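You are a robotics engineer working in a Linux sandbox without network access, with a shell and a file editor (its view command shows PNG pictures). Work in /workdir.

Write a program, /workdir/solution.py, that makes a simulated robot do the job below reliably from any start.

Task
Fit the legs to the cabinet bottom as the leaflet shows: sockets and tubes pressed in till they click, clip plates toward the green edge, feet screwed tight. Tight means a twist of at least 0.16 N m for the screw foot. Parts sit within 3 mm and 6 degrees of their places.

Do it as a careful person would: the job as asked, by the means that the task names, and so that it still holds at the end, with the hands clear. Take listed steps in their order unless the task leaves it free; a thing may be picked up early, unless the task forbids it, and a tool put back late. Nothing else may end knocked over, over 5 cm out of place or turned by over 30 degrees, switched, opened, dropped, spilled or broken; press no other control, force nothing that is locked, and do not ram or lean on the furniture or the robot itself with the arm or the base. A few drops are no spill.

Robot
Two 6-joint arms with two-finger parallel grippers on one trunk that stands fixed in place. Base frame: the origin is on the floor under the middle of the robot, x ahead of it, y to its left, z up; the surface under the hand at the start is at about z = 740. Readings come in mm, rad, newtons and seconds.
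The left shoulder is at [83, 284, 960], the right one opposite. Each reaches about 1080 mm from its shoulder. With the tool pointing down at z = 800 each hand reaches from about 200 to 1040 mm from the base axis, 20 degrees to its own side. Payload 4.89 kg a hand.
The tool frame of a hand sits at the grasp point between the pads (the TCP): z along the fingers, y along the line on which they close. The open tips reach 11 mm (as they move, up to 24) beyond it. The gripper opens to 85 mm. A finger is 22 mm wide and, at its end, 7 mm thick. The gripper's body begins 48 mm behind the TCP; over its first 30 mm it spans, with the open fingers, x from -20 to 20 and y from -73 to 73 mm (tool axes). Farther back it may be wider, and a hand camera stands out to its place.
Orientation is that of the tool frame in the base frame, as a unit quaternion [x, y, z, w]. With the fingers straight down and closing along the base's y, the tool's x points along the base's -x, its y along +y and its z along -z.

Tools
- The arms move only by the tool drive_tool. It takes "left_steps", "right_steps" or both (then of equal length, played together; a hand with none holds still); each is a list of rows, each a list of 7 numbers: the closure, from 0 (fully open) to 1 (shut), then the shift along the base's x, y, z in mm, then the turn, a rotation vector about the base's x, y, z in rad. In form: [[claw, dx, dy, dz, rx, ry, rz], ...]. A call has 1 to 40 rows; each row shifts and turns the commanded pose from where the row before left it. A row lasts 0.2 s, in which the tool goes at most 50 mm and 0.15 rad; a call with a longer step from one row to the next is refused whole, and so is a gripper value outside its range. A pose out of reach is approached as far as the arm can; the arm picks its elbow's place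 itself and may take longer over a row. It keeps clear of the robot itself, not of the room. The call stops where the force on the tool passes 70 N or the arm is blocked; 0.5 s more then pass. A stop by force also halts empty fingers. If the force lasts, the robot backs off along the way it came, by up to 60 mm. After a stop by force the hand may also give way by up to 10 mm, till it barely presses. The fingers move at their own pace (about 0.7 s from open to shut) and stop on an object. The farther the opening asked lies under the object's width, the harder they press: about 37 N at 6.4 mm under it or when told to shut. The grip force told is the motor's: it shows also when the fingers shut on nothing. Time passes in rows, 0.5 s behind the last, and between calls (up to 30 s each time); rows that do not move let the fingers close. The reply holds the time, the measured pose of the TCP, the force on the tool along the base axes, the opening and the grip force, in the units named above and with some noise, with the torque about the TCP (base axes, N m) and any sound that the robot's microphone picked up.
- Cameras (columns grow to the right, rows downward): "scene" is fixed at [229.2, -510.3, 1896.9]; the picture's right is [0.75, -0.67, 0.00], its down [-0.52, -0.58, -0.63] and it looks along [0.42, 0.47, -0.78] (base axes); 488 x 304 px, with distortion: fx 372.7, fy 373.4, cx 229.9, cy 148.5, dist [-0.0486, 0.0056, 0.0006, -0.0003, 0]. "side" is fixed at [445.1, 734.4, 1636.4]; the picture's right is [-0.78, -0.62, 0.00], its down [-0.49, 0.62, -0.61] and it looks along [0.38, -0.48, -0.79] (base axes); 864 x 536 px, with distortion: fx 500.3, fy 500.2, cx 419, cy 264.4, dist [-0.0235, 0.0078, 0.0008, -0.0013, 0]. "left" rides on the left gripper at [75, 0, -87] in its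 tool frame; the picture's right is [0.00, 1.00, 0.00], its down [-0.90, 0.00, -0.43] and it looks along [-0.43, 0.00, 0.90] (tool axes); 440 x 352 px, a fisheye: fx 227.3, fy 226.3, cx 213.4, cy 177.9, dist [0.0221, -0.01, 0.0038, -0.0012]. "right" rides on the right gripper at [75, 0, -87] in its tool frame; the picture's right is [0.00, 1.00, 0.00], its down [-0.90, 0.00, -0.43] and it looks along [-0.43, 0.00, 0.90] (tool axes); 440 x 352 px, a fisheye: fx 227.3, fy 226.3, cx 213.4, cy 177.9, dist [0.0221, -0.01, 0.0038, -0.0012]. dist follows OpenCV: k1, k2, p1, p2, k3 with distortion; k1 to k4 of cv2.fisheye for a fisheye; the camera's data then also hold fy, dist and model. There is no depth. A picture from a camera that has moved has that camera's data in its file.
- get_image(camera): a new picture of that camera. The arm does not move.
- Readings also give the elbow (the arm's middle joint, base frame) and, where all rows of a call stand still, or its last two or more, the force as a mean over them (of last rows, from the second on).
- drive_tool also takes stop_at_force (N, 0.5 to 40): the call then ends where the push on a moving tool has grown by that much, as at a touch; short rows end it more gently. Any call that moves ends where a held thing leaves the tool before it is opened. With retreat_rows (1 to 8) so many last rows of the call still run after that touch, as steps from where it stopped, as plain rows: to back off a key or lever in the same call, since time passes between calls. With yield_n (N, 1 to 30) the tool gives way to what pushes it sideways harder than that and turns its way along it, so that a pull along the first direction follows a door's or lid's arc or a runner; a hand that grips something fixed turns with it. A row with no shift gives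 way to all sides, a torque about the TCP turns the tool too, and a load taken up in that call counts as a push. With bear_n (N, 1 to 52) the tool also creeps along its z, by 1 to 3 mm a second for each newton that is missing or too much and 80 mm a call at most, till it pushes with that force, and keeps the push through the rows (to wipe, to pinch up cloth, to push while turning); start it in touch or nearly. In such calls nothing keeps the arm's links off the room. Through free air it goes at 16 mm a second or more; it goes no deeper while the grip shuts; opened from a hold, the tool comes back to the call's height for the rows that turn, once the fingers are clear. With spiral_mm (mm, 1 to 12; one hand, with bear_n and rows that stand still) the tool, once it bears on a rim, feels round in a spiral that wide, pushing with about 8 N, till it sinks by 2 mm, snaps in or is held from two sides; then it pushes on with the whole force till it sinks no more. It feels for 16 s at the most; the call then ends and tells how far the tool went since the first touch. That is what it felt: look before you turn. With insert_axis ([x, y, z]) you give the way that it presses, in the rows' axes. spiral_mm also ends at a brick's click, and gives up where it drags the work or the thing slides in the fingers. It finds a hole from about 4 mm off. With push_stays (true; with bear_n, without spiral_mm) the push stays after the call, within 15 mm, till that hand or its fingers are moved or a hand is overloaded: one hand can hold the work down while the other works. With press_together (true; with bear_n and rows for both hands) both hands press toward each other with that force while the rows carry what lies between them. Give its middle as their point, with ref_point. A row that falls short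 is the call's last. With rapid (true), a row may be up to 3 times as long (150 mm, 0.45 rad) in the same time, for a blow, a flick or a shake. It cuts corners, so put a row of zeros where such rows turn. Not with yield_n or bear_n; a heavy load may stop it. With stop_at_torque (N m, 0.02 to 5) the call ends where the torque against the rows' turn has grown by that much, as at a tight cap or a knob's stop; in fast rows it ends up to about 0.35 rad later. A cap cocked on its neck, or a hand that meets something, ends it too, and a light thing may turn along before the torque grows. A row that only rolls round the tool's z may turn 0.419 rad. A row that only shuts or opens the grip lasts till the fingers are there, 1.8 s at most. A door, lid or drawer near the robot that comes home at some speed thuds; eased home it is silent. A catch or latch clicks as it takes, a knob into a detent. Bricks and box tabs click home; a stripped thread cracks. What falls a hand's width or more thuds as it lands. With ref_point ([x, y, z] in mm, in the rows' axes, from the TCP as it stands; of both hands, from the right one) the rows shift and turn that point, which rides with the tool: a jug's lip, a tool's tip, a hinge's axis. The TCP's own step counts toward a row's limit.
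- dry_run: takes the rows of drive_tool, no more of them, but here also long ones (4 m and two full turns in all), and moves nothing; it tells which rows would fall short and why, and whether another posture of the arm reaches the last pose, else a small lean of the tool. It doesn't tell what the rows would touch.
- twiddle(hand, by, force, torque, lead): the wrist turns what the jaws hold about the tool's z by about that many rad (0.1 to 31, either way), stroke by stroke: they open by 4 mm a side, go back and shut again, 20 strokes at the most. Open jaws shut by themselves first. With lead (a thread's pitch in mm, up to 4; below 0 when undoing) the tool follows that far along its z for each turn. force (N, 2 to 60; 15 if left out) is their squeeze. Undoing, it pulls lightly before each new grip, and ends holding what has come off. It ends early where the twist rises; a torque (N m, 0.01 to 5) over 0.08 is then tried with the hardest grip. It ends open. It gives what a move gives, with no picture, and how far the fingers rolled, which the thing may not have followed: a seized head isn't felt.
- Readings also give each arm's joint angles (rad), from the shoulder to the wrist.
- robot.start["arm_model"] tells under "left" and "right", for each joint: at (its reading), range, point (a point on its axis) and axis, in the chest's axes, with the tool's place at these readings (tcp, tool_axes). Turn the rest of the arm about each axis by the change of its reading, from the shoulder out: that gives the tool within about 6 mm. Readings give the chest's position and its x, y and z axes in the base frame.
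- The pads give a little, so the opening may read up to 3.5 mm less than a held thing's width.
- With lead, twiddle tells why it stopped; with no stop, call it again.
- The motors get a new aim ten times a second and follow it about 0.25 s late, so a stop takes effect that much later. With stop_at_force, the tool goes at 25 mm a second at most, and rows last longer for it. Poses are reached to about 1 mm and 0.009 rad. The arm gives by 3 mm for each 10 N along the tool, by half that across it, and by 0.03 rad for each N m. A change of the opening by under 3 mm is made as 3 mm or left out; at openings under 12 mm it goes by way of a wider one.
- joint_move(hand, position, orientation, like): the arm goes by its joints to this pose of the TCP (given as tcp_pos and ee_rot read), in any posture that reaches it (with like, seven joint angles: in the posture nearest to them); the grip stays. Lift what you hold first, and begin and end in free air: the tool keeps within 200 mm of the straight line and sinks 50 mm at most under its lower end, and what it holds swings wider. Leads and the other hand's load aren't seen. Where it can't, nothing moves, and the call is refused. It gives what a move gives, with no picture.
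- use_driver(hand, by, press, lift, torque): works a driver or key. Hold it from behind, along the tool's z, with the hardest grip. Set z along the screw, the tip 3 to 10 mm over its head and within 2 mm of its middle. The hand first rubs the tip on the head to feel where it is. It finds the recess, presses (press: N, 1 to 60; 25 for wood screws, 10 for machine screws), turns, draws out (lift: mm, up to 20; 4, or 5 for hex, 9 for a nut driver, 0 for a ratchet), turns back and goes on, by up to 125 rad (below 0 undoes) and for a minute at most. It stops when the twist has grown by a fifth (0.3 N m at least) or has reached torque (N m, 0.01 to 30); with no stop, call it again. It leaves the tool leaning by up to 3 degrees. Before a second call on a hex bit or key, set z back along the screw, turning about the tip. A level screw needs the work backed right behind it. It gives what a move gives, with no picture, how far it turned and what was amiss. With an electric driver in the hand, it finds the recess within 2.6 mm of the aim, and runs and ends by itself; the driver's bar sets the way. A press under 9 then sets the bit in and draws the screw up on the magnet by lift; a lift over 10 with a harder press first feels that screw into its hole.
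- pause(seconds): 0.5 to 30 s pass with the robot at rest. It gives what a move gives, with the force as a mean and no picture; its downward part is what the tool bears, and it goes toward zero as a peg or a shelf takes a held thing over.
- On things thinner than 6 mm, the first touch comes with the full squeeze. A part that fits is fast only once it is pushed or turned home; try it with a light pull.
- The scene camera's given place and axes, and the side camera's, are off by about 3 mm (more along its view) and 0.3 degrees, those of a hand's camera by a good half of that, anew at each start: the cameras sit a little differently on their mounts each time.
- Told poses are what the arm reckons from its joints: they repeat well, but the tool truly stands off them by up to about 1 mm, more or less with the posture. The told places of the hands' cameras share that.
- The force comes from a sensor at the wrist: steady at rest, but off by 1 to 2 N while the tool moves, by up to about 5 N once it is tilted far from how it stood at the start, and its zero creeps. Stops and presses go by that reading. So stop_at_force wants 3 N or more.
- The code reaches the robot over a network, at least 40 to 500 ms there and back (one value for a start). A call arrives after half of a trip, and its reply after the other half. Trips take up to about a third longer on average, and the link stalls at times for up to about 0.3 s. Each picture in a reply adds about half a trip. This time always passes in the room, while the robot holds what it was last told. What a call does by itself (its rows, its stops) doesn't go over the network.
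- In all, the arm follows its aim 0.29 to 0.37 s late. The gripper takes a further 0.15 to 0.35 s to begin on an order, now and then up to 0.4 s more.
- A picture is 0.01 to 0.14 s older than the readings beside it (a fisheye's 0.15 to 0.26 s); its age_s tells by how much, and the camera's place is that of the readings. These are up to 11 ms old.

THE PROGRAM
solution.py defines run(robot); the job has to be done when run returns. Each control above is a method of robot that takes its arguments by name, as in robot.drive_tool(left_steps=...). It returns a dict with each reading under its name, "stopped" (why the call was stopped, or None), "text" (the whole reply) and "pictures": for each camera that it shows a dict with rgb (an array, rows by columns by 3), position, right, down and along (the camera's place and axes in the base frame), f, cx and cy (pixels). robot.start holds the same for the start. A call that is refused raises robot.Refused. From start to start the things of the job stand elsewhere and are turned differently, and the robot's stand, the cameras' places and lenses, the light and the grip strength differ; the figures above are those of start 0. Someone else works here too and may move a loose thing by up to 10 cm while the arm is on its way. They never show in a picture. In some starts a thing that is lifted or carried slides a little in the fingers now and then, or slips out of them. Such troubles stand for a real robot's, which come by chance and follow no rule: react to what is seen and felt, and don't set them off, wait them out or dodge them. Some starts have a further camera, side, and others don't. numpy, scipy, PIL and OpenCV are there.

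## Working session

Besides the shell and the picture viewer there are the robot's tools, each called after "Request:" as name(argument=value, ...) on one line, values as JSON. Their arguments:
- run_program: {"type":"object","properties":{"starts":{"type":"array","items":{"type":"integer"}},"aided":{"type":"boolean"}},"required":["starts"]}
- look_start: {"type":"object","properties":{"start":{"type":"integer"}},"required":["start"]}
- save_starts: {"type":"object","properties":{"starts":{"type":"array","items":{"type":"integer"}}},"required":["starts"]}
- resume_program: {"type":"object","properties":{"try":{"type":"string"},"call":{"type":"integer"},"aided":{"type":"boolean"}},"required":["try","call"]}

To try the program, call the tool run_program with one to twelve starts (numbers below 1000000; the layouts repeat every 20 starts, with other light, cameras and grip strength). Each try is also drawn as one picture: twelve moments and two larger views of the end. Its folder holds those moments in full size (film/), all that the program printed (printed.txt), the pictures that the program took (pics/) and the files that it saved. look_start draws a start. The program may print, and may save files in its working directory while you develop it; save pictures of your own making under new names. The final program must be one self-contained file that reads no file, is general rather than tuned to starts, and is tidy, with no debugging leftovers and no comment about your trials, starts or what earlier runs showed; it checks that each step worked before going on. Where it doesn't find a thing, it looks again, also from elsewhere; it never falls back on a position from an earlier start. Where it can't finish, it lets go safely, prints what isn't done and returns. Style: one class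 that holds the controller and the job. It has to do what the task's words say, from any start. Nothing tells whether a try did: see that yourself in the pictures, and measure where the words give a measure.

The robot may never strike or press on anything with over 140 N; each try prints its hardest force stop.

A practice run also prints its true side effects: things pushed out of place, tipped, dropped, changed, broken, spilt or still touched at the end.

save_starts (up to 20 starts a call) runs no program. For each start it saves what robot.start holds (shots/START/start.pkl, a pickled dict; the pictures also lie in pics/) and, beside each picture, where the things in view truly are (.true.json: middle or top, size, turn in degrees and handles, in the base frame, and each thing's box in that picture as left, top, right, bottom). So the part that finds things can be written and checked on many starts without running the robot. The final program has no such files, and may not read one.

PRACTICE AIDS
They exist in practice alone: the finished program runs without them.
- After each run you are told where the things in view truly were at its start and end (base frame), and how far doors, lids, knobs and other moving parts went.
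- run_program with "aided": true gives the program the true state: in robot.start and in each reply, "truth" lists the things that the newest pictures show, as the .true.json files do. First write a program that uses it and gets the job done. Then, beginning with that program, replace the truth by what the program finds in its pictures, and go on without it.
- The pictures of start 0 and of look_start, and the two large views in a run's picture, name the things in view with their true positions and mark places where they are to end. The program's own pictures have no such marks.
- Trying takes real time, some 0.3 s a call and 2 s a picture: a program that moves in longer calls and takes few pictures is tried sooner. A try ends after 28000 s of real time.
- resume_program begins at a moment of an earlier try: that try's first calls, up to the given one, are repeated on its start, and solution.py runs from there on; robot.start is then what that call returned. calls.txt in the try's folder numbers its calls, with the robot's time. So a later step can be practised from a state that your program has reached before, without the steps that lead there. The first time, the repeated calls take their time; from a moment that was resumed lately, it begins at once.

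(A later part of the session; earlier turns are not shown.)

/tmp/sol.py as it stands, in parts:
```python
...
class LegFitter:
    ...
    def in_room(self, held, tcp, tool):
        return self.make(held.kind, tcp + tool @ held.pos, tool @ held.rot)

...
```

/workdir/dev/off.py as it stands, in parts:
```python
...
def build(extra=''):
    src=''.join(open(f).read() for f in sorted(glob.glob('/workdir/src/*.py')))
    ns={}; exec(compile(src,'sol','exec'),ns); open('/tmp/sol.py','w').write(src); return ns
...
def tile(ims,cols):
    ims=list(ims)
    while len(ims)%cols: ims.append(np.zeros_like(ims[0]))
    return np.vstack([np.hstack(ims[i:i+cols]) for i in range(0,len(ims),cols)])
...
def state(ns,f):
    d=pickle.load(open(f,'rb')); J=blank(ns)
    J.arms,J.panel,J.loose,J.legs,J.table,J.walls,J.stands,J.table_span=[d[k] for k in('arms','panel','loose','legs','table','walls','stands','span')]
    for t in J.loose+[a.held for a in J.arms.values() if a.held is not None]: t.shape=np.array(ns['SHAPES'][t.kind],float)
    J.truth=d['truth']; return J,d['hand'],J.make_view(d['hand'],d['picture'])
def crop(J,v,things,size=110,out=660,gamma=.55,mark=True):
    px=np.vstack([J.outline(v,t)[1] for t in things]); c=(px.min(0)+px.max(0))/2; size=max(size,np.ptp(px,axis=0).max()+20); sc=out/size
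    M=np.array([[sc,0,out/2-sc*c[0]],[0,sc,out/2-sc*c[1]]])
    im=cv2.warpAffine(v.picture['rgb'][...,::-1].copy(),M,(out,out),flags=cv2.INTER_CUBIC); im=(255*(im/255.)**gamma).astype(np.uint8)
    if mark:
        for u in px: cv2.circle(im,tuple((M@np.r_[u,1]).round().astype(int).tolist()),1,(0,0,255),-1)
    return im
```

```bash
cd /workdir && grep -E '^[0-9]+ [A-Z]' runs/011_start8/calls.log; echo; sed -n '/PICK clip/,$p' runs/011_start8/calls.log | cut -c1-260 | head -50
```

```text
30 SURVEY [794.4 175.3 759.4] [ 569. -420. 1269.  775.] [('f', 642, -131, 0.91), ('s', 747, -152, 0.9), ('s', 742, -254, 0.88), ('t', 1025, -118, 0.87), ('f', 626, -235, 0.86), ('f', 656, 601, 0.83), ('s', 845, 628, 0.79), ('f', 663, 507, 0.78), ('t', 1024, 571, 0.77), ('s', 764, 491, 0.74), ('t', 857, -120, 0.73), ('t', 890, 479, 0.72), ('c', 934, -210, 0.7), ('c', 864, 539, 0.59)]
36 PICK socket left w 41.5 [24.  0.] share 0.92 moved [-0.2  0.1 -0.3] err [ 0.9 -0.6  1. ] yaw -0.5 tilt 0.0/0
42 HAND socket share 0.79/0.79 moved [-0.  -0.  -0.1] [-0.  0.  0.] err [-0.   0.2  1.4] yaw 0.1 tilt 0.1/0 | prior err [0.  0.3 1.5] yaw 0.1 tilt 0.2/0
51 SET socket rear left rim True click True off [ 1.8 -7.8 -6.1]
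55 CHECK socket share 0.29 [ 0.7 -0.3  8. ] yaw -0.9
60 PICK socket left w 41.5 [4. 0.] share 0.93 moved [-0.2  0.4 -0.4] err [ 0.4 -0.1  1.1] yaw -0.3 tilt 0.0/0
66 HAND socket share 0.85/0.85 moved [-0.  -0.1 -0.1] [-0.   0.   0.1] err [0.5 0.  1.6] yaw 0.1 tilt 0.3/0 | prior err [0.5 0.1 1.7] yaw 0.1 tilt 0.3/0
70 SET socket front left rim True click True off [ 0.3 -0.2 -5.1]
73 CHECK socket share 0.97 [ 0.6 -0.1 -1. ] yaw -0.5
79 PICK socket right w 41.5 [-5.  5.] share 0.91 moved [ 0.4 -0.2 -0. ] err [0.7 0.7 1.4] yaw 0.3 tilt 0.0/0
85 HAND socket share 0.50/0.79 moved [ 0.8  0.  -0.1] [ 0.   0.3 -0. ] err [2.2 0.2 1.9] yaw -0.1 tilt 0.2/0 | prior err [1.4 0.2 2.1] yaw -0.1 tilt 0.5/0
94 SET socket rear right rim True click True off [-6.2  0.6 -4. ]
98 CHECK socket share 0.40 [0.1 0.5 0.4] yaw -1.3
103 PICK socket right w 41.5 [-18.  20.] share 0.86 moved [ 0.1 -0.4 -0.2] err [1.3 0.3 1.4] yaw 0.5 tilt 0.0/0
109 HAND socket share 0.40/0.90 moved [ 1.6 -0.1 -0.1] [-0.  -0.6 -0.1] err [ 2.  -0.2  1.7] yaw -0.3 tilt 0.7/0 | prior err [ 0.6 -0.1  1.8] yaw -0.2 tilt 0.1/0
115 SET socket front right rim True click True off [ 0.9  0.4 -4.6]
118 CHECK socket share 0.93 [ 0.3  0.3 -0.2] yaw -1.2
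124 PICK tube left w 33.5 [0. 0.] share 0.69 moved [ 0.2 -0.2 -0.2] err [-0.2 -0.7  0.1] yaw 0.0 tilt 0.0/0
130 HAND tube share 0.65/0.65 moved [ 0.1 -0.1  0. ] [-0. -0.  0.] err [-0.5 -0.8  0.1] yaw -0.0 tilt 0.2/0 | prior err [-0.5 -0.7  0.1] yaw 0.0 tilt 0.2/0
130 LEG rear left share 0.88 moved [ 5.  -3.1 -0. ] at [877.7 356.3 758.7] lean [0. 0.]
136 SET tube rear left rim False click True off [-0.1 -0.2 -0.9]
140 CHECK tube share 0.48 [-0.1 -0.1 -0.8] yaw 1.6
145 PICK tube left w 33.5 [10. 20.] share 0.73 moved [ 0.8  0.6 -0.5] err [-0.3 -0.   0.3] yaw -0.0 tilt 0.0/0
151 HAND tube share 0.75/0.92 moved [0.6 0.2 0.8] [ 0.1 -0.9  0. ] err [-0.4 -0.2  1.5] yaw 0.0 tilt 1.0/0 | prior err [-0.1 -0.3  0.7] yaw -0.0 tilt 0.2/0
151 LEG front left share 0.88 moved [ 0.3  2.8 -0. ] at [714.  360.2 758.7] lean [0. 0.]
161 SET tube front left rim False click True off [-0.5 -0.5  0. ]
165 CHECK tube share 0.52 [-0.1 -0.1 -1.4] yaw -0.3
171 PICK tube right w 33.5 [ 0. 10.] share 0.80 moved [0.6 0.1 0. ] err [1.  0.1 0.3] yaw 0.0 tilt 0.0/0
177 HAND tube share 0.58/0.82 moved [ 0.  -0.3  2.4] [ 0.  -0.9 -0. ] err [-0.3  0.2  3. ] yaw 0.0 tilt 1.1/0 | prior err [0.6 0.6 0.6] yaw -0.0 tilt 0.3/0
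177 LEG rear right share 0.90 moved [-5.3 -2.1 -0.1] at [870.3 -22.9 759.4] lean [0. 0.]
183 SET tube rear right rim False click True off [-0.9 -0.   1.1]
187 CHECK tube share 0.53 [-0.3  0.5  0.8] yaw -0.4
192 PICK tube right w 33.5 [10. 30.] share 0.82 moved [ 0.6 -0.  -0.3] err [1.7 0.5 0.5] yaw 0.0 tilt 0.0/0
198 HAND tube share 0.65/0.94 moved [-0.  -0.1  2. ] [ 0.3 -1.  -0. ] err [0.1 0.4 2.7] yaw -0.0 tilt 1.1/0 | prior err [1.1 0.8 0.7] yaw 0.0 tilt 0.1/0
198 LEG front right share 0.92 moved [ 0.7  2.7 -0. ] at [707.  -19.2 759.4] lean [0. 0.]
204 SET tube front right rim False click True off [-1.1 -0.1  0.9]
208 CHECK tube share 0.55 [-0.1  0.3  1.2] yaw -0.3
214 PICK clip left w 44 [-39.  15.] share 0.72 moved [-1.2 -0.1 -0.2] err [ 0.7 -1.3  1.1] yaw -0.4 tilt 0.0/0
220 HAND clip share 0.33/0.61 moved [ 3.4 -0.  -3.6] [0.  2.7 0. ] err [ 4.4 -0.6 -2.2] yaw 0.2 tilt 2.7/0 | prior err [ 0.6 -0.5  1.1] yaw 0.2 tilt 0.3/0
220 LEG front left share 0.85 moved [ 5.  -0.5  0. ] at [714.5 360.3 758.7] lean [-0.1 -0.2]
227 SET clip front left rim False click False off [-0.1 -0.3 92.4]
228 SETBACK RuntimeError: the clip stuck on its way down
230 HAND clip share 0.55/0.55 moved [ 0.  -0.1  0. ] [-0. -0.  0.] err [ 4.8 -1.  -2.8] yaw -0.4 tilt 0.4/4 | prior err [ 4.7 -0.9 -2.8] yaw -0.4 tilt 0.4/4
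230 LEG front left share 0.85 moved [ 0.5 -0.1 -0. ] at [715.  360.2 758.7] lean [-0.4 -0.1]
238 SET clip front left rim False click False off [-0.  -0.5 91.4]
239 SETBACK RuntimeError: the clip stuck on its way down
241 HAND clip share 0.59/0.59 moved [-0.  0. -0.] [-0.  0.  0.] err [ 5.3 -0.5 -3.5] yaw -0.5 tilt 0.1/6 | prior err [ 5.3 -0.5 -3.5] yaw -0.5 tilt 0.1/6
241 LEG front left share 0.86 moved [ 0.1  0.2 -0.1] at [715.  360.4 758.7] lean [-0.7 -0.1]
246 SET clip front left rim False click False off [-0.5 -0.  91.1]
247 SETBACK RuntimeError: the clip stuck on its way down
249 HAND clip share 0.55/0.55 moved [-0. -0. -0.] [-0.  0.  0.] err [ 5.  -0.2 -3.5] yaw -0.1 tilt 0.3/6 | prior err [ 5.  -0.1 -3.5] yaw -0.1 tilt 0.3/6
249 LEG front left share 0.86 moved [-0.1  0.1 -0. ] at [714.9 360.5 758.7] lean [-0.4 -0.1]
256 SET clip front left rim False click False off [ 0.  -0.3 89.9]
257 SETBACK RuntimeError: the clip stuck on its way down
259 HAND clip share 0.59/0.59 moved [0.  0.1 0. ] [-0. -0.  0.] err [ 4.8 -0.2 -3.8] yaw 0.5 tilt 0.1/7 | prior err [ 4.8 -0.2 -3.8] yaw 0.5 tilt 0.1/7
259 LEG front left share 0.85 moved [ 0.   0.1 -0. ] at [715.  360.5 758.7] lean [-0.5 -0.1]
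264 SET clip front left rim False click False off [-0.3 -0.1 89.7]
265 SETBACK RuntimeError: the clip stuck on its way down
267 HAND clip share 0.55/0.55 moved [-0. -0. -0.] [-0.  0.  0.] err [ 4.9 -0.5 -4.4] yaw -0.1 tilt 0.4/8 | prior err [ 4.9 -0.5 -4.4] yaw -0.1 tilt 0.4/8
267 LEG front left share 0.87 moved [-0.  -0.2 -0.1] at [715.  360.4 758.7] lean [-0.5 -0.1]
272 SET clip front left rim False click False off [-0.3 -0.1 87.6]
273 SETBACK RuntimeError: the clip stuck on its way down

214 PICK clip left w 44 [-39.  15.] share 0.72 moved [-1.2 -0.1 -0.2] err [ 0.7 -1.3  1.1] yaw -0.4 tilt 0.0/0
215 482.9 l 4  [826.5, 568.9, 820.6] [-39.3 -15.2  -0.1] F [-0.9, -1.2, 0.9] T 0.11 w 70.1 0.0 
216 486.9 l 16 {'stop_at_force': 4.0} [837.5, 560.2, 766.9] [-39.3 -15.2  -0.1] F [-0.1, -0.7, 0.0] T 0.09 w 70.1 0.1 
217 489.7 l 3  [837.5, 560.3, 767.1] [-39.3 -15.2  -0.1] F [-0.5, -0.7, 0.2] T 0.1 w 44.2 43.6 
218 491.4 l 4  [837.8, 560.3, 791.7] [-39.3 -15.2  -0.1] F [-0.5, -1.1, 0.0] T 0.07 w 44.2 43.8 
219 495.6 l 17  [677.4, 287.1, 933.3] [ -0.7 -15.1  -0. ] F [0.3, -0.1, -0.3] T 0.06 w 44.2 43.2 
220 HAND clip share 0.33/0.61 moved [ 3.4 -0.  -3.6] [0.  2.7 0. ] err [ 4.4 -0.6 -2.2] yaw 0.2 tilt 2.7/0 | prior err [ 0.6 -0.5  1.1] yaw 0.2 tilt 0.3/0
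220 LEG front left share 0.85 moved [ 5.  -0.5  0. ] at [714.5 360.3 758.7] lean [-0.1 -0.2]
221 498.5 l 8  [677.3, 360.8, 934.1] [ -0.4 -17.9   0.3] F [-0.7, 0.1, -0.1] T 0.06 w 44.2 43.4 
222 500.2 l 4  [677.2, 360.9, 921.1] [ -0.4 -17.9   0.3] F [0.8, 0.3, -0.4] T 0.05 w 44.2 43.6 
223 503.3 l 11 {'stop_at_force': 4.0} [677.4, 360.7, 911.7] [ -0.4 -17.9   0.3] F [0.5, -0.3, -0.4] T 0.02 w 44.2 43.8 
224 504.7 l 33 {'stop_at_force': 4.0} [678.0, 360.9, 910.1] [ -0.4 -17.9   0.1] F [0.4, -1.7, -1.0] T 0.06 w 44.2 43.3 ["stopped in row 4 (left hand): the force on the tool changed by as much as was asked; the commanded pose now lies on the row's line, as far 
225 506.2 l 3  [678.0, 360.8, 910.1] [ -0.4 -17.9   0.1] F [-0.2, -1.2, -0.8] T 0.08 w 44.2 44.2 
226 507.5 l 32 {'stop_at_force': 4.0} [678.7, 360.8, 908.8] [ -0.4 -17.9   0.2] F [1.1, -0.7, -0.1] T 0.07 w 44.2 43.8 ["stopped in row 3 (left hand): the force on the tool changed by as much as was asked; the commanded pose now lies on the row's line, as far 
227 509.0 l 16 {'stop_at_force': 4.0} [678.2, 360.9, 909.1] [ -0.4 -17.9   0.1] F [0.5, -1.0, 1.1] T 0.06 w 44.2 44.0 ["stopped in row 4 (left hand): the force on the tool changed by as much as was asked; the commanded pose now lies on the row's line, as far a
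227 SET clip front left rim False click False off [-0.1 -0.3 92.4]
228 510.7 l 4  [677.4, 361.3, 934.4] [ -0.4 -17.9   0.2] F [-0.1, 0.2, -0.2] T 0.03 w 44.2 44.2 
228 SETBACK RuntimeError: the clip stuck on its way down
229 512.6 l 5  [677.5, 285.6, 934.2] [ -0.4 -17.9   0.2] F [-0.1, 0.3, -0.7] T 0.03 w 44.2 43.4 
230 HAND clip share 0.55/0.55 moved [ 0.  -0.1  0. ] [-0. -0.  0.] err [ 4.8 -1.  -2.8] yaw -0.4 tilt 0.4/4 | prior err [ 4.7 -0.9 -2.8] yaw -0.4 tilt 0.4/4
230 LEG front left share 0.85 moved [ 0.5 -0.1 -0. ] at [715.  360.2 758.7] lean [-0.4 -0.1]
231 515.5 l 8  [677.3, 360.8, 934.2] [ -0.4 -17.9   0.2] F [0.3, -0.8, -0.4] T 0.09 w 44.2 43.4 
232 517.2 l 4  [677.4, 360.8, 921.6] [ -0.4 -17.9   0.2] F [-0.4, 0.3, 0.1] T 0.04 w 44.2 43.6 
233 520.2 l 11 {'stop_at_force': 4.0} [677.1, 361.0, 911.8] [ -0.3 -17.6  -0.3] F [-0.2, -0.2, -0.7] T 0.08 w 44.2 44.2 
234 521.7 l 33 {'stop_at_force': 4.0} [678.2, 360.6, 908.8] [ -0.3 -18.1  -0.2] F [-0.2, 0.4, -0.4] T 0.04 w 44.2 43.6 ["stopped in row 4 (left hand): the force on the tool changed by as much as was asked; the commanded pose now lies on the row's line, as far 
235 523.2 l 16 {'stop_at_force': 4.0} [678.5, 360.7, 908.5] [ -0.3 -18.2  -0.3] F [0.7, -1.1, 0.1] T 0.07 w 44.2 43.8 ["stopped in row 4 (left hand): the force on the tool changed by as much as was asked; the commanded pose now lies on the row's line, as far a
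236 524.7 l 3  [678.0, 360.8, 908.7] [ -0.4 -18.2  -0.3] F [1.8, -2.5, 0.5] T 0.04 w 44.2 43.3 
237 526.5 l 16 {'stop_at_force': 4.0} [678.4, 361.2, 907.8] [ -0.3 -18.2  -0.4] F [0.6, -1.0, 0.4] T 0.09 w 44.2 44.0 ["stopped in row 5 (left hand): the force on the tool changed by as much as was asked; the commanded pose now lies on the row's line, as far a
238 528.0 l 3  [677.7, 360.9, 908.3] [ -0.5 -18.1  -0. ] F [3.1, 0.5, 1.7] T 0.04 w 44.2 43.4 
238 SET clip front left rim False click False off [-0.  -0.5 91.4]
239 529.6 l 4  [677.5, 360.9, 934.5] [ -0.5 -17.7  -0. ] F [0.3, -0.4, 0.0] T 0.06 w 44.2 43.7 
239 SETBACK RuntimeError: the clip stuck on its way down
240 531.5 l 5  [677.2, 286.4, 934.5] [ -0.5 -17.7  -0. ] F [-0.2, -0.7, -1.4] T 0.1 w 44.2 43.6 
241 HAND clip share 0.59/0.59 moved [-0.  0. -0.] [-0.  0.  0.] err [ 5.3 -0.5 -3.5] yaw -0.5 tilt 0.1/6 | prior err [ 5.3 -0.5 -3.5] yaw -0.5 tilt 0.1/6
241 LEG front left share 0.86 moved [ 0.1  0.2 -0.1] at [715.  360.4 758.7] lean [-0.7 -0.1]
242 534.6 l 8  [677.3, 361.6, 934.3] [ -0.5 -17.7  -0. ] F [0.8, -0.5, -0.9] T 0.1 w 44.2 43.7 
243 536.3 l 4  [677.3, 361.4, 921.6] [ -0.5 -17.7  -0. ] F [-0.5, 0.2, 0.2] T 0.05 w 44.2 43.4 
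244 539.4 l 11 {'stop_at_force': 4.0} [677.3, 361.0, 911.0] [  0.1 -17.7  -0.1] F [0.2, -0.4, -0.6] T 0.08 w 44.2 44.1 
245 540.9 l 33 {'stop_at_force': 4.0} [678.1, 360.9, 908.2] [  0.  -17.9  -0.2] F [0.8, -1.0, -0.5] T 0.07 w 44.2 43.3 ["stopped in row 4 (left hand): the force on the tool changed by as much as was asked; the commanded pose now lies on the row's line, as far 
246 542.7 l 16 {'stop_at_force': 4.0} [678.3, 360.7, 907.5] [  0.  -18.4  -0.2] F [0.4, -1.2, -1.2] T 0.07 w 44.2 44.0 ["stopped in row 5 (left hand): the force on the tool changed by as much as was asked; the commanded pose now lies on the row's line, as far 
246 SET clip front left rim False click False off [-0.5 -0.  91.1]
247 544.4 l 4  [677.2, 360.6, 934.4] [ -0.1 -17.9   0.1] F [0.2, -0.1, -0.7] T 0.06 w 44.2 43.6 
247 SETBACK RuntimeError: the clip stuck on its way down
248 546.2 l 5  [677.8, 286.3, 934.1] [ -0.1 -17.9   0.1] F [0.8, -1.0, 0.0] T 0.1 w 44.2 43.4 
249 HAND clip share 0.55/0.55 moved [-0. -0. -0.] [-0.  0.  0.] err [ 5.  -0.2 -3.5] yaw -0.1 tilt 0.3/6 | prior err [ 5.  -0.1 -3.5] yaw -0.1 tilt 0.3/6
249 LEG front left share 0.86 moved [-0.1  0.1 -0. ] at [714.9 360.5 758.7] lean [-0.4 -0.1]
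250 549.1 l 8  [677.4, 360.8, 933.9] [  0.  -17.7  -0.2] F [0.3, -0.5, -0.7] T 0.08 w 44.2 43.5 
251 550.7 l 4  [677.6, 360.9, 921.9] [  0.  -17.7  -0.2] F [0.6, 0.1, -0.1] T 0.05 w 44.2 43.6 
252 553.8 l 11 {'stop_at_force': 4.0} [677.6, 360.7, 911.5] [ -0.4 -17.9   0.1] F [-0.2, -0.3, -0.4] T 0.08 w 44.2 43.5 
253 555.4 l 33 {'stop_at_force': 4.0} [678.2, 360.8, 907.0] [ -0.4 -18.3   0.1] F [-0.3, 0.0, -1.5] T 0.08 w 44.2 43.8 ["stopped in row 5 (left hand): the force on the tool changed by as much as was asked; the commanded pose now lies on the row's line, as far 
```

View /workdir/runs/011_start0/film.png

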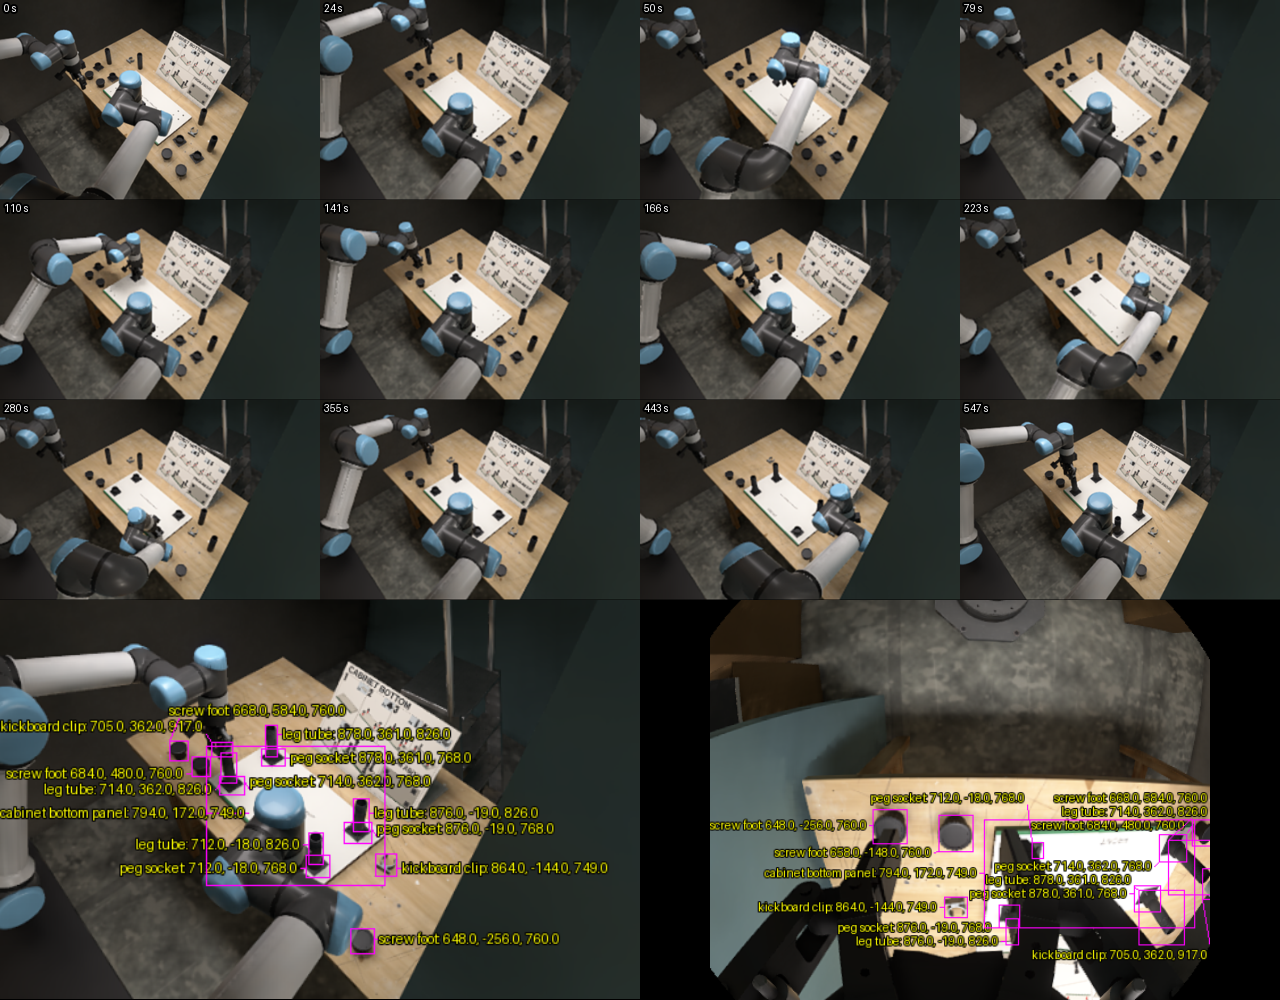

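```bash
cd /workdir && cat dev/off.py dev/replay.py; sed -n '/^36 PICK/,/^55 CHECK/p' runs/011_start8/calls.log | cut -c1-330; sed -n '/^85 HAND/,/^98 CHECK/p' runs/011_start8/calls.log | cut -c1-330;  sed -n '/^85 HAND/,/^98 CHECK/p' runs/011_start0/calls.log | cut -c1-330
```

```text
import sys,pickle,glob,json,time
import numpy as np, cv2
from types import SimpleNamespace
from scipy.spatial.transform import Rotation
def build(extra=''):
    src=''.join(open(f).read() for f in sorted(glob.glob('/workdir/src/*.py')))
    ns={}; exec(compile(src,'sol','exec'),ns); open('/tmp/sol.py','w').write(src); return ns
def pic(f):
    r=pickle.load(open(f,'rb')); return list(r['pictures'].values())[0]
def draw(J,v,things,sc=2,col=(0,255,0)):
    im=cv2.resize(v.picture['rgb'][...,::-1].copy(),None,fx=sc,fy=sc,interpolation=cv2.INTER_CUBIC)
    im=(255*(im/255.)**.75).astype(np.uint8)
    for t in things:
        _,px,_=J.outline(v,t)
        for u in px:
            if np.all(np.abs(u)<2000): cv2.circle(im,tuple(((u+.5)*sc-.5).round().astype(int).tolist()),0 if sc<2 else 1,col,-1)
    return im
def tile(ims,cols):
    ims=list(ims)
    while len(ims)%cols: ims.append(np.zeros_like(ims[0]))
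    return np.vstack([np.hstack(ims[i:i+cols]) for i in range(0,len(ims),cols)])
def blank(ns):
    L=ns['LegFitter']; J=L.__new__(L)
    J.arms={h:SimpleNamespace(mount=SimpleNamespace(pos=np.array([75,0,-87.]),rot=J.camera_axes(ns['CAMERA_MOUNT'])),opening=85.1,wood=np.array([200,170,130.])) for h in ('left','right')}
    return J
SV=(1,2,3,6,8,9,12,13,15,16,19)
def truth(s):
    al={}
    for c in ('scene','side','left','right'):
        for t in json.load(open(f'/workdir/shots/{s}/pics/000_{c}.true.json'))['things']: al[t['name'],tuple(t['centre'])]=t
    return list(al.values())
def tmid(J,t):
    return J.middle(t)+(t.rot@[-6,0,0] if t.kind=='clip' else 0)
def surveyed(ns,s):
    J=blank(ns); J.table=740.; V=[]
    for h in ('left','right'):
        P=[pic(f'/workdir/runs/009_start{s}/{h}{i}.pkl') for i in range(5)]
        J.calibrate(h,[J.make_view(h,p) for p in P]); V+=[J.make_view(h,p) for p in P]
    ok=J.find_panel([V[0],V[5]]); J.p0=J.panel.pos.copy()
    J.nh=J.match_holes(V,np.array(list(ns['LEG_SPOTS'].values())),np.array([8,8,4,.02]),(14,8,4,3)); J.table=J.panel.pos[2]-18
    J.map_room(V)
    return J,V

def blank(ns,s=0):
    L=ns['LegFitter']
    if not hasattr(L,'take_aim'): L.take_aim=lambda s,h:None
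    return L(SimpleNamespace(start=pickle.load(open(f'/workdir/shots/{s}/start.pkl','rb'))))
def world(ns,s):
    J=blank(ns,s); J.panel=J.make('panel',[794,175,758],np.eye(3)); J.table_span=np.array([[570,-421],[1269,775.]])
    J.walls=[J.make("wall",[920,y,740],np.eye(3),[(0,0,0,500,200,0,-300,1000)]) for y in (-421-ns['WALL_ROOM']-200,775+ns['WALL_ROOM']+200)]
    import os
    if s in SV:
        if not os.path.exists(f'/tmp/st{s}.pkl'): pickle.dump(surveyed(ns,s)[0].stands,open(f'/tmp/st{s}.pkl','wb'))
        J.stands=pickle.load(open(f'/tmp/st{s}.pkl','rb'))
    for t in truth(s):
        for k in ns['SEAT']:
            if k in t['name']:
                R=J.about_z(np.radians(t['yaw']+90)); J.loose.append(J.make(k,np.r_[t['centre'][:2],740]+(R@[6,0,0] if k=='clip' else 0),R))
    return J
def state(ns,f):
    d=pickle.load(open(f,'rb')); J=blank(ns)
    J.arms,J.panel,J.loose,J.legs,J.table,J.walls,J.stands,J.table_span=[d[k] for k in('arms','panel','loose','legs','table','walls','stands','span')]
    for t in J.loose+[a.held for a in J.arms.values() if a.held is not None]: t.shape=np.array(ns['SHAPES'][t.kind],float)
    J.truth=d['truth']; return J,d['hand'],J.make_view(d['hand'],d['picture'])
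def crop(J,v,things,size=110,out=660,gamma=.55,mark=True):
    px=np.vstack([J.outline(v,t)[1] for t in things]); c=(px.min(0)+px.max(0))/2; size=max(size,np.ptp(px,axis=0).max()+20); sc=out/size
    M=np.array([[sc,0,out/2-sc*c[0]],[0,sc,out/2-sc*c[1]]])
    im=cv2.warpAffine(v.picture['rgb'][...,::-1].copy(),M,(out,out),flags=cv2.INTER_CUBIC); im=(255*(im/255.)**gamma).astype(np.uint8)
    if mark:
        for u in px: cv2.circle(im,tuple((M@np.r_[u,1]).round().astype(int).tolist()),1,(0,0,255),-1)
    return im
import sys,re; sys.path.insert(0,'/workdir/dev')
from off import *
ns=build(); src=open('/workdir/dev/debug_tail.py').read(); exec(src,ns)
class Out:
    def write(s,x): sys.stdout.write(x)
    def flush(s): pass
def dstate(f,n):
    J,h,v=state(ns,f); J.__class__=ns['Debug']; J.robot=SimpleNamespace(n=n,log=Out(),truth=J.truth); return J,h,v
if __name__=='__main__':
  for d in sys.argv[1:]:
    last=None; L=open(d+'/calls.log').read().split('\n')
    for i,l in enumerate(L):
        m=re.match(r'(\d+) (PICK|HAND) (\w+)',l)
        if not m: continue
        n=int(m[1])
        if m[2]=='HAND' and last=='PICK':
            J,h,v=dstate(f'{d}/look{n:04d}.pkl',n)
            try:
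                p=J.find_in_hand(h,v); leg=min(J.legs,key=lambda g:np.linalg.norm((J.seated('tube',g).pos-p.pos)[:2])); p0=J.panel.pos.copy()
                J.arms[h].level=getattr(J.arms[h],"level",None); J.find_leg(h,leg,[J.without(v,[p])])
                if not leg.fitted: print('   holes',(J.panel.pos-p0).round(1),J.seated('tube',leg,0).pos.round(1))
            except RuntimeError as e: print(e)
        last=m[2]
36 PICK socket left w 41.5 [24.  0.] share 0.92 moved [-0.2  0.1 -0.3] err [ 0.9 -0.6  1. ] yaw -0.5 tilt 0.0/0
37 81.6 l 4  [764.6, 492.0, 832.8] [24.4  0.   0. ] F [0.2, -1.2, -0.7] T 0.01 w 67.2 0.1 
38 85.7 l 16 {'stop_at_force': 4.0} [764.2, 492.3, 778.0] [24.4  0.   0. ] F [-0.1, -1.4, 0.2] T -0.02 w 67.2 0.1 
39 88.5 l 3  [764.2, 492.3, 778.2] [24.4  0.   0. ] F [-0.3, -1.1, 0.2] T -0.01 w 41.9 43.5 
40 90.2 l 4  [763.8, 491.8, 803.9] [24.4  0.   0. ] F [0.0, -1.1, -0.6] T -0.01 w 41.9 43.5 
41 93.5 l 12  [877.9, 290.5, 814.7] [-0.1 -0.1  0. ] F [-0.7, -0.3, -0.4] T 0.02 w 41.9 43.5 
42 HAND socket share 0.79/0.79 moved [-0.  -0.  -0.1] [-0.  0.  0.] err [-0.   0.2  1.4] yaw 0.1 tilt 0.1/0 | prior err [0.  0.3 1.5] yaw 0.1 tilt 0.2/0
43 96.4 l 8  [877.7, 364.9, 814.6] [-0.1 -0.1  0. ] F [-0.5, -1.4, -1.4] T 0.0 w 41.9 43.9 
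44 98.0 l 4  [877.6, 364.9, 801.4] [-0.1 -0.1  0. ] F [0.0, -0.3, -0.8] T 0.0 w 41.9 44.5 
45 100.8 l 11 {'stop_at_force': 4.0} [877.9, 365.3, 794.6] [-0.2 -0.1  0. ] F [-0.3, -0.7, 0.3] T -0.05 w 41.9 43.9 ["stopped in row 10 (left hand): the force on the tool changed by as much as was asked; the commanded pose now lies on the row's line, as far along as the tool got"]
46 117.4 l 10 {'bear_n': 46.0, 'spiral_mm': 4} [879.9, 356.5, 790.1] [-1.1 -0.5  0.5] F [6.0, 4.2, 6.4] T 0.01 w 41.9 44.0 ['the left tool went since the first touch: [2.1, -8.3, -3.9]']
47 119.0 l 9 {'stop_at_force': 4.0} [879.8, 356.6, 790.0] [-1.1 -0.5  0.5] F [-0.2, 0.3, 0.2] T -0.04 w 41.9 43.3 ["stopped in row 4 (left hand): the force on the tool changed by as much as was asked; the commanded pose now lies on the row's line, as far along as the tool got"]
48 120.5 l 3  [879.8, 356.5, 790.1] [-1.1 -0.5  0.5] F [2.1, 1.8, -0.4] T 0.05 w 41.9 43.9 
49 122.0 l 9 {'stop_at_force': 4.0} [879.8, 356.5, 790.1] [-1.1 -0.5  0.6] F [0.4, 0.3, -0.1] T -0.06 w 41.9 43.3 ["stopped in row 4 (left hand): the force on the tool changed by as much as was asked; the commanded pose now lies on the row's line, as far along as the tool got"]
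50 123.5 l 3  [879.0, 356.7, 790.1] [-1.  -0.6  0.6] F [1.4, 1.7, 0.2] T -0.03 w 41.9 43.1 
51 126.4 l 10 {'bear_n': 46.0} [879.3, 357.0, 784.3] [-1.1 -0.9  0.4] F [-12.2, 3.2, 44.9] T -0.02 w 41.9 43.2 ['heard: snap']
51 SET socket rear left rim True click True off [ 1.8 -7.8 -6.1]
52 129.1 l 3  [879.3, 357.0, 784.3] [-1.1 -0.8  0.4] F [0.6, -0.4, -0.6] T 0.0 w 59.5 0.1 
53 130.9 l 5  [877.8, 355.9, 809.0] [-1.1 -0.3  0.2] F [-0.9, -0.3, -0.3] T 0.0 w 59.5 0.0 
54 132.6 l 4  [878.4, 356.6, 834.5] [-1.1 -0.7 -0.1] F [-0.6, -0.6, -0.2] T -0.01 w 59.5 0.1 
55 CHECK socket share 0.29 [ 0.7 -0.3  8. ] yaw -0.9
85 HAND socket share 0.50/0.79 moved [ 0.8  0.  -0.1] [ 0.   0.3 -0. ] err [2.2 0.2 1.9] yaw -0.1 tilt 0.2/0 | prior err [1.4 0.2 2.1] yaw -0.1 tilt 0.5/0
86 199.3 r 8  [875.3, -23.6, 814.3] [-0.4 -5.3  0.1] F [-0.2, 0.9, 0.0] T -0.02 w 41.9 43.6 
87 201.0 r 4  [875.5, -23.6, 801.0] [-0.4 -5.3  0.1] F [-0.3, 0.3, 0.0] T 0.0 w 41.9 43.4 
88 203.4 r 11 {'stop_at_force': 4.0} [875.1, -23.4, 794.6] [-0.5 -5.4  0.1] F [0.1, 1.2, 1.1] T -0.08 w 41.9 44.1 ["stopped in row 9 (right hand): the force on the tool changed by as much as was asked; the commanded pose now lies on the row's line, as far along as the tool got"]
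89 221.1 r 10 {'bear_n': 46.0, 'spiral_mm': 4} [867.8, -23.9, 789.7] [ 1.1 -5.4 -0.4] F [-5.5, -6.1, 8.7] T 0.05 w 41.9 43.6 ['the right tool went since the first touch: [-7.3, -0.6, -3.9]']
90 222.5 r 9 {'stop_at_force': 4.0} [867.9, -23.9, 789.7] [ 1.1 -5.3 -0.4] F [-3.2, -2.4, 1.0] T -0.01 w 41.9 43.6 ["stopped in row 4 (right hand): the force on the tool changed by as much as was asked; the commanded pose now lies on the row's line, as far along as the tool got"]
91 224.0 r 3  [868.3, -23.5, 789.7] [ 1.  -5.2 -0.4] F [-2.3, -5.7, 0.8] T -0.01 w 41.9 43.4 
92 225.4 r 9 {'stop_at_force': 4.0} [868.3, -23.5, 789.7] [ 1.  -5.2 -0.3] F [-2.1, -1.9, 0.8] T -0.04 w 41.9 43.8 ["stopped in row 4 (right hand): the force on the tool changed by as much as was asked; the commanded pose now lies on the row's line, as far along as the tool got"]
93 226.9 r 3  [868.8, -23.0, 790.0] [ 1.2 -5.2 -0.3] F [-2.5, -5.5, 0.3] T 0.04 w 41.9 43.4 
94 229.8 r 10 {'bear_n': 46.0} [869.1, -23.2, 785.9] [ 1.3 -5.4 -0.1] F [-14.7, -10.7, 45.5] T 0.06 w 41.9 43.5 ['heard: snap']
94 SET socket rear right rim True click True off [-6.2  0.6 -4. ]
95 232.5 r 3  [869.2, -23.2, 785.9] [ 1.3 -5.3 -0.1] F [0.0, 0.4, 0.6] T -0.02 w 59.5 0.1 
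96 234.4 r 5  [864.3, -20.9, 809.4] [ 1.2 -5.5  0.4] F [-0.4, 0.7, 0.5] T -0.04 w 59.5 0.0 
97 236.1 r 4  [864.1, -22.9, 835.4] [ 1.1 -5.2 -0.1] F [-0.2, 0.7, 0.2] T -0.03 w 59.5 0.0 
98 CHECK socket share 0.40 [0.1 0.5 0.4] yaw -1.3
85 HAND socket share 0.43/0.63 moved [ 0.9  0.  -0. ] [ 0.  -0.1 -0.6] err [0.3 0.2 0.8] yaw -0.4 tilt 0.2/0 | prior err [-0.5  0.2  0.8] yaw 0.2 tilt 0.2/0
86 200.7 r 8  [875.4, -14.0, 813.9] [ 0.6 -4.5 -0.1] F [-0.2, -0.6, -1.0] T -0.01 w 41.9 37.1 
87 202.6 r 4  [875.4, -14.2, 802.1] [ 0.6 -4.5 -0.1] F [-0.1, -0.2, -0.2] T -0.03 w 41.9 36.9 
88 205.5 r 11 {'stop_at_force': 4.0} [876.3, -15.2, 794.4] [ 0.4 -4.8 -0.2] F [-0.2, -0.1, 0.1] T -0.03 w 41.9 36.3 ["stopped in row 10 (right hand): the force on the tool changed by as much as was asked; the commanded pose now lies on the row's line, as far along as the tool got"]
89 223.1 r 10 {'bear_n': 46.0, 'spiral_mm': 4} [879.5, -17.6, 790.0] [ 3.6 -4.6  0.5] F [-3.9, 7.3, 7.5] T 0.02 w 41.9 35.4 ['the right tool went since the first touch: [3.2, -2.8, -4.0]']
90 224.7 r 9 {'stop_at_force': 4.0} [879.5, -17.6, 790.0] [ 3.7 -4.8  0.4] F [-2.8, 4.5, -0.5] T -0.06 w 41.9 36.3 ["stopped in row 3 (right hand): the force on the tool changed by as much as was asked; the commanded pose now lies on the row's line, as far along as the tool got"]
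91 226.3 r 3  [879.5, -18.1, 790.0] [ 3.7 -4.7  0.4] F [-1.7, 6.6, -0.8] T -0.05 w 41.9 36.1 
92 227.9 r 9 {'stop_at_force': 4.0} [879.5, -18.1, 789.7] [ 3.7 -4.7  0.3] F [0.4, 3.8, -0.2] T -0.06 w 41.9 35.7 ["stopped in row 4 (right hand): the force on the tool changed by as much as was asked; the commanded pose now lies on the row's line, as far along as the tool got"]
93 229.6 r 3  [879.6, -18.5, 789.7] [ 3.7 -4.7  0.3] F [-4.7, 5.4, -0.4] T -0.08 w 41.9 36.2 
94 232.6 r 10 {'bear_n': 46.0} [879.7, -18.6, 784.9] [ 3.7 -4.9 -0. ] F [-14.3, 2.2, 46.5] T -0.06 w 41.9 37.1 ['heard: snap']
94 SET socket rear right rim True click True off [ 4.2 -3.8 -5.5]
95 235.6 r 3  [879.9, -18.6, 785.0] [ 3.7 -4.7 -0. ] F [-0.6, 0.2, -0.1] T -0.03 w 59.5 0.1 
96 237.7 r 5  [876.4, -21.9, 805.7] [ 3.2 -4.7 -0.7] F [-0.4, 0.3, -1.0] T -0.04 w 59.5 0.1 
97 239.5 r 4  [875.9, -18.9, 835.2] [ 4.  -5.1  0.1] F [-0.5, -0.1, -0.8] T -0.03 w 59.5 0.0 
98 CHECK socket share 0.93 [-0.2 -3.4 -1. ] yaw -0.4
```

```bash
cd /workdir && ls runs; for d in runs/010_start*; do echo $d; sed -n '/PICK clip/,$p' $d/calls.log | cut -c1-200 | head -24; done
cat > /tmp/c.py <<'E'
import sys; sys.path.insert(0,'/workdir/dev')
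from off import *
ns=build()
ims=[]
for f in ['runs/011_start0/look0208.pkl','runs/011_start0/look0214.pkl','runs/011_start0/look0222.pkl','runs/011_start8/look0214.pkl','runs/011_start8/look0220.pkl','runs/011_start8/look0230.pkl']:
    J,h,v=state(ns,'/workdir/'+f); a=J.arms[h]
    t=J.in_room(a.held,v.tcp,v.tool) if a.held is not None else min([p for p in J.loose if p.kind=='clip'],key=lambda p:np.linalg.norm(p.pos-v.origin))
    ims.append(crop(J,v,[t],size=100,out=500,gamma=.8,mark=False))
cv2.imwrite('/tmp/c.png',tile(ims,3))
E
python3 /tmp/c.py
```

```text
002_start0
003_start0
004_start0
005_start0
006_start0
007_start0
008_start0
009_start1
009_start12
009_start13
009_start15
009_start16
009_start19
009_start2
009_start3
009_start6
009_start8
009_start9
010_start0
010_start8
011_start0
011_start8
runs/010_start0
runs/010_start8
217 PICK clip left w 44 [-39.  15.] share 0.71 moved [-1.6  0.  -0.1] err [ 0.1 -0.9  1.5] yaw -0.9 tilt 0.0/0
218 489.1 l 4  [826.5, 569.6, 820.1] [-39.7 -14.9  -0.4] F [0.1, -0.1, -0.1] T 0.04 w 70.1 0.1 
219 493.2 l 16 {'stop_at_force': 4.0} [837.8, 560.1, 767.3] [-39.7 -14.9  -0.4] F [-0.2, -0.6, 0.4] T 0.08 w 70.1 0.2 
220 495.3 l 3  [837.7, 560.1, 767.3] [-39.9 -14.9   0.1] F [-0.2, -0.3, 0.1] T 0.05 w 44.2 43.0 
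221 496.9 l 4  [837.5, 560.3, 792.4] [-39.9 -14.9   0.1] F [-0.5, -0.3, -0.3] T 0.06 w 44.2 44.0 
222 501.2 l 17  [681.5, 290.3, 932.9] [ -0.1 -14.7  -0.2] F [0.3, -0.5, -1.1] T 0.09 w 44.2 43.5 
223 HAND clip share 0.62 moved [ 1.4  0.1 -3. ] [ 0.   3.2 -0. ] err [ 2.   0.  -0.4] yaw -0.2 tilt 3.3/0 | prior err [ 0.1 -0.1  2.2] yaw -0.1 tilt 0.2/0
223 LEG front left share 0.74 moved [ 1.2 -1.5 -0.1] at [713.6 363.8 759.3] lean [-1.1 -0.3]
224 504.1 l 8  [678.0, 363.3, 921.6] [  0.1 -18.2   0.2] F [-0.5, -0.6, -1.3] T 0.09 w 44.2 44.2 
225 507.2 l 11 {'stop_at_force': 4.0} [678.2, 363.2, 911.4] [  0.1 -18.2   0.2] F [-0.3, -0.6, 0.1] T 0.09 w 44.2 44.2 
226 508.5 l 25 {'stop_at_force': 4.0} [679.0, 363.9, 908.9] [  0.2 -18.3   0.2] F [1.0, 1.1, -1.3] T 0.13 w 44.2 43.4 ["stopped in row 3 (left hand): the force on the tool changed by as much as was as
227 512.1 l 40 {'stop_at_force': 4.0} [679.5, 363.9, 895.0] [  0.6 -18.3   0. ] F [2.8, 2.5, -1.3] T 0.11 w 44.2 43.5 ["stopped in row 14 (left hand): the force on the tool changed by as much as was a
227 SET clip front left rim False click False off [ 0.6  0.  78.8]
228 513.8 l 4  [677.0, 363.4, 935.2] [  0.2 -17.9  -0.5] F [-0.1, -0.3, -1.3] T 0.09 w 44.2 43.7 
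228 SETBACK RuntimeError: the clip stuck on its way down
229 515.6 l 5  [678.7, 288.2, 934.6] [ -0.1 -18.1  -0.2] F [-0.1, -0.2, -0.9] T 0.06 w 44.2 43.9 
230 HAND clip share 0.55 moved [ 0.9 -0.  -0.8] [0.  0.2 0. ] err [ 2.9 -0.1 -1.6] yaw -0.2 tilt 0.3/3 | prior err [ 2.  -0.  -0.8] yaw -0.2 tilt 0.2/3
230 LEG front left share 0.75 moved [-1.3 -0.6 -0.2] at [712.3 363.3 759.3] lean [-1.3 -0.3]
231 518.5 l 8  [675.2, 363.3, 922.2] [ -0.1 -18.1  -0.2] F [-0.4, -0.3, -0.6] T 0.08 w 44.2 43.3 
232 521.5 l 11 {'stop_at_force': 4.0} [675.6, 363.0, 912.7] [ -0.1 -18.1  -0.2] F [0.5, 0.0, 0.1] T 0.09 w 44.2 43.9 
233 522.9 l 25 {'stop_at_force': 4.0} [675.7, 363.2, 910.6] [  0.  -18.5   0. ] F [-0.5, -0.7, -1.3] T 0.09 w 44.2 44.1 ["stopped in row 3 (left hand): the force on the tool changed by as much as was 
234 524.6 l 40 {'stop_at_force': 4.0} [675.6, 363.6, 908.8] [  0.1 -18.4   0.1] F [0.4, -0.2, 0.2] T 0.11 w 44.2 43.7 ["stopped in row 5 (left hand): the force on the tool changed by as much as was as
234 SET clip front left rim False click False off [-1.   0.3 92. ]
235 526.2 l 4  [674.7, 362.2, 934.2] [  0.3 -18.1  -0.3] F [-0.7, -0.3, -0.6] T 0.05 w 44.2 43.6 
```

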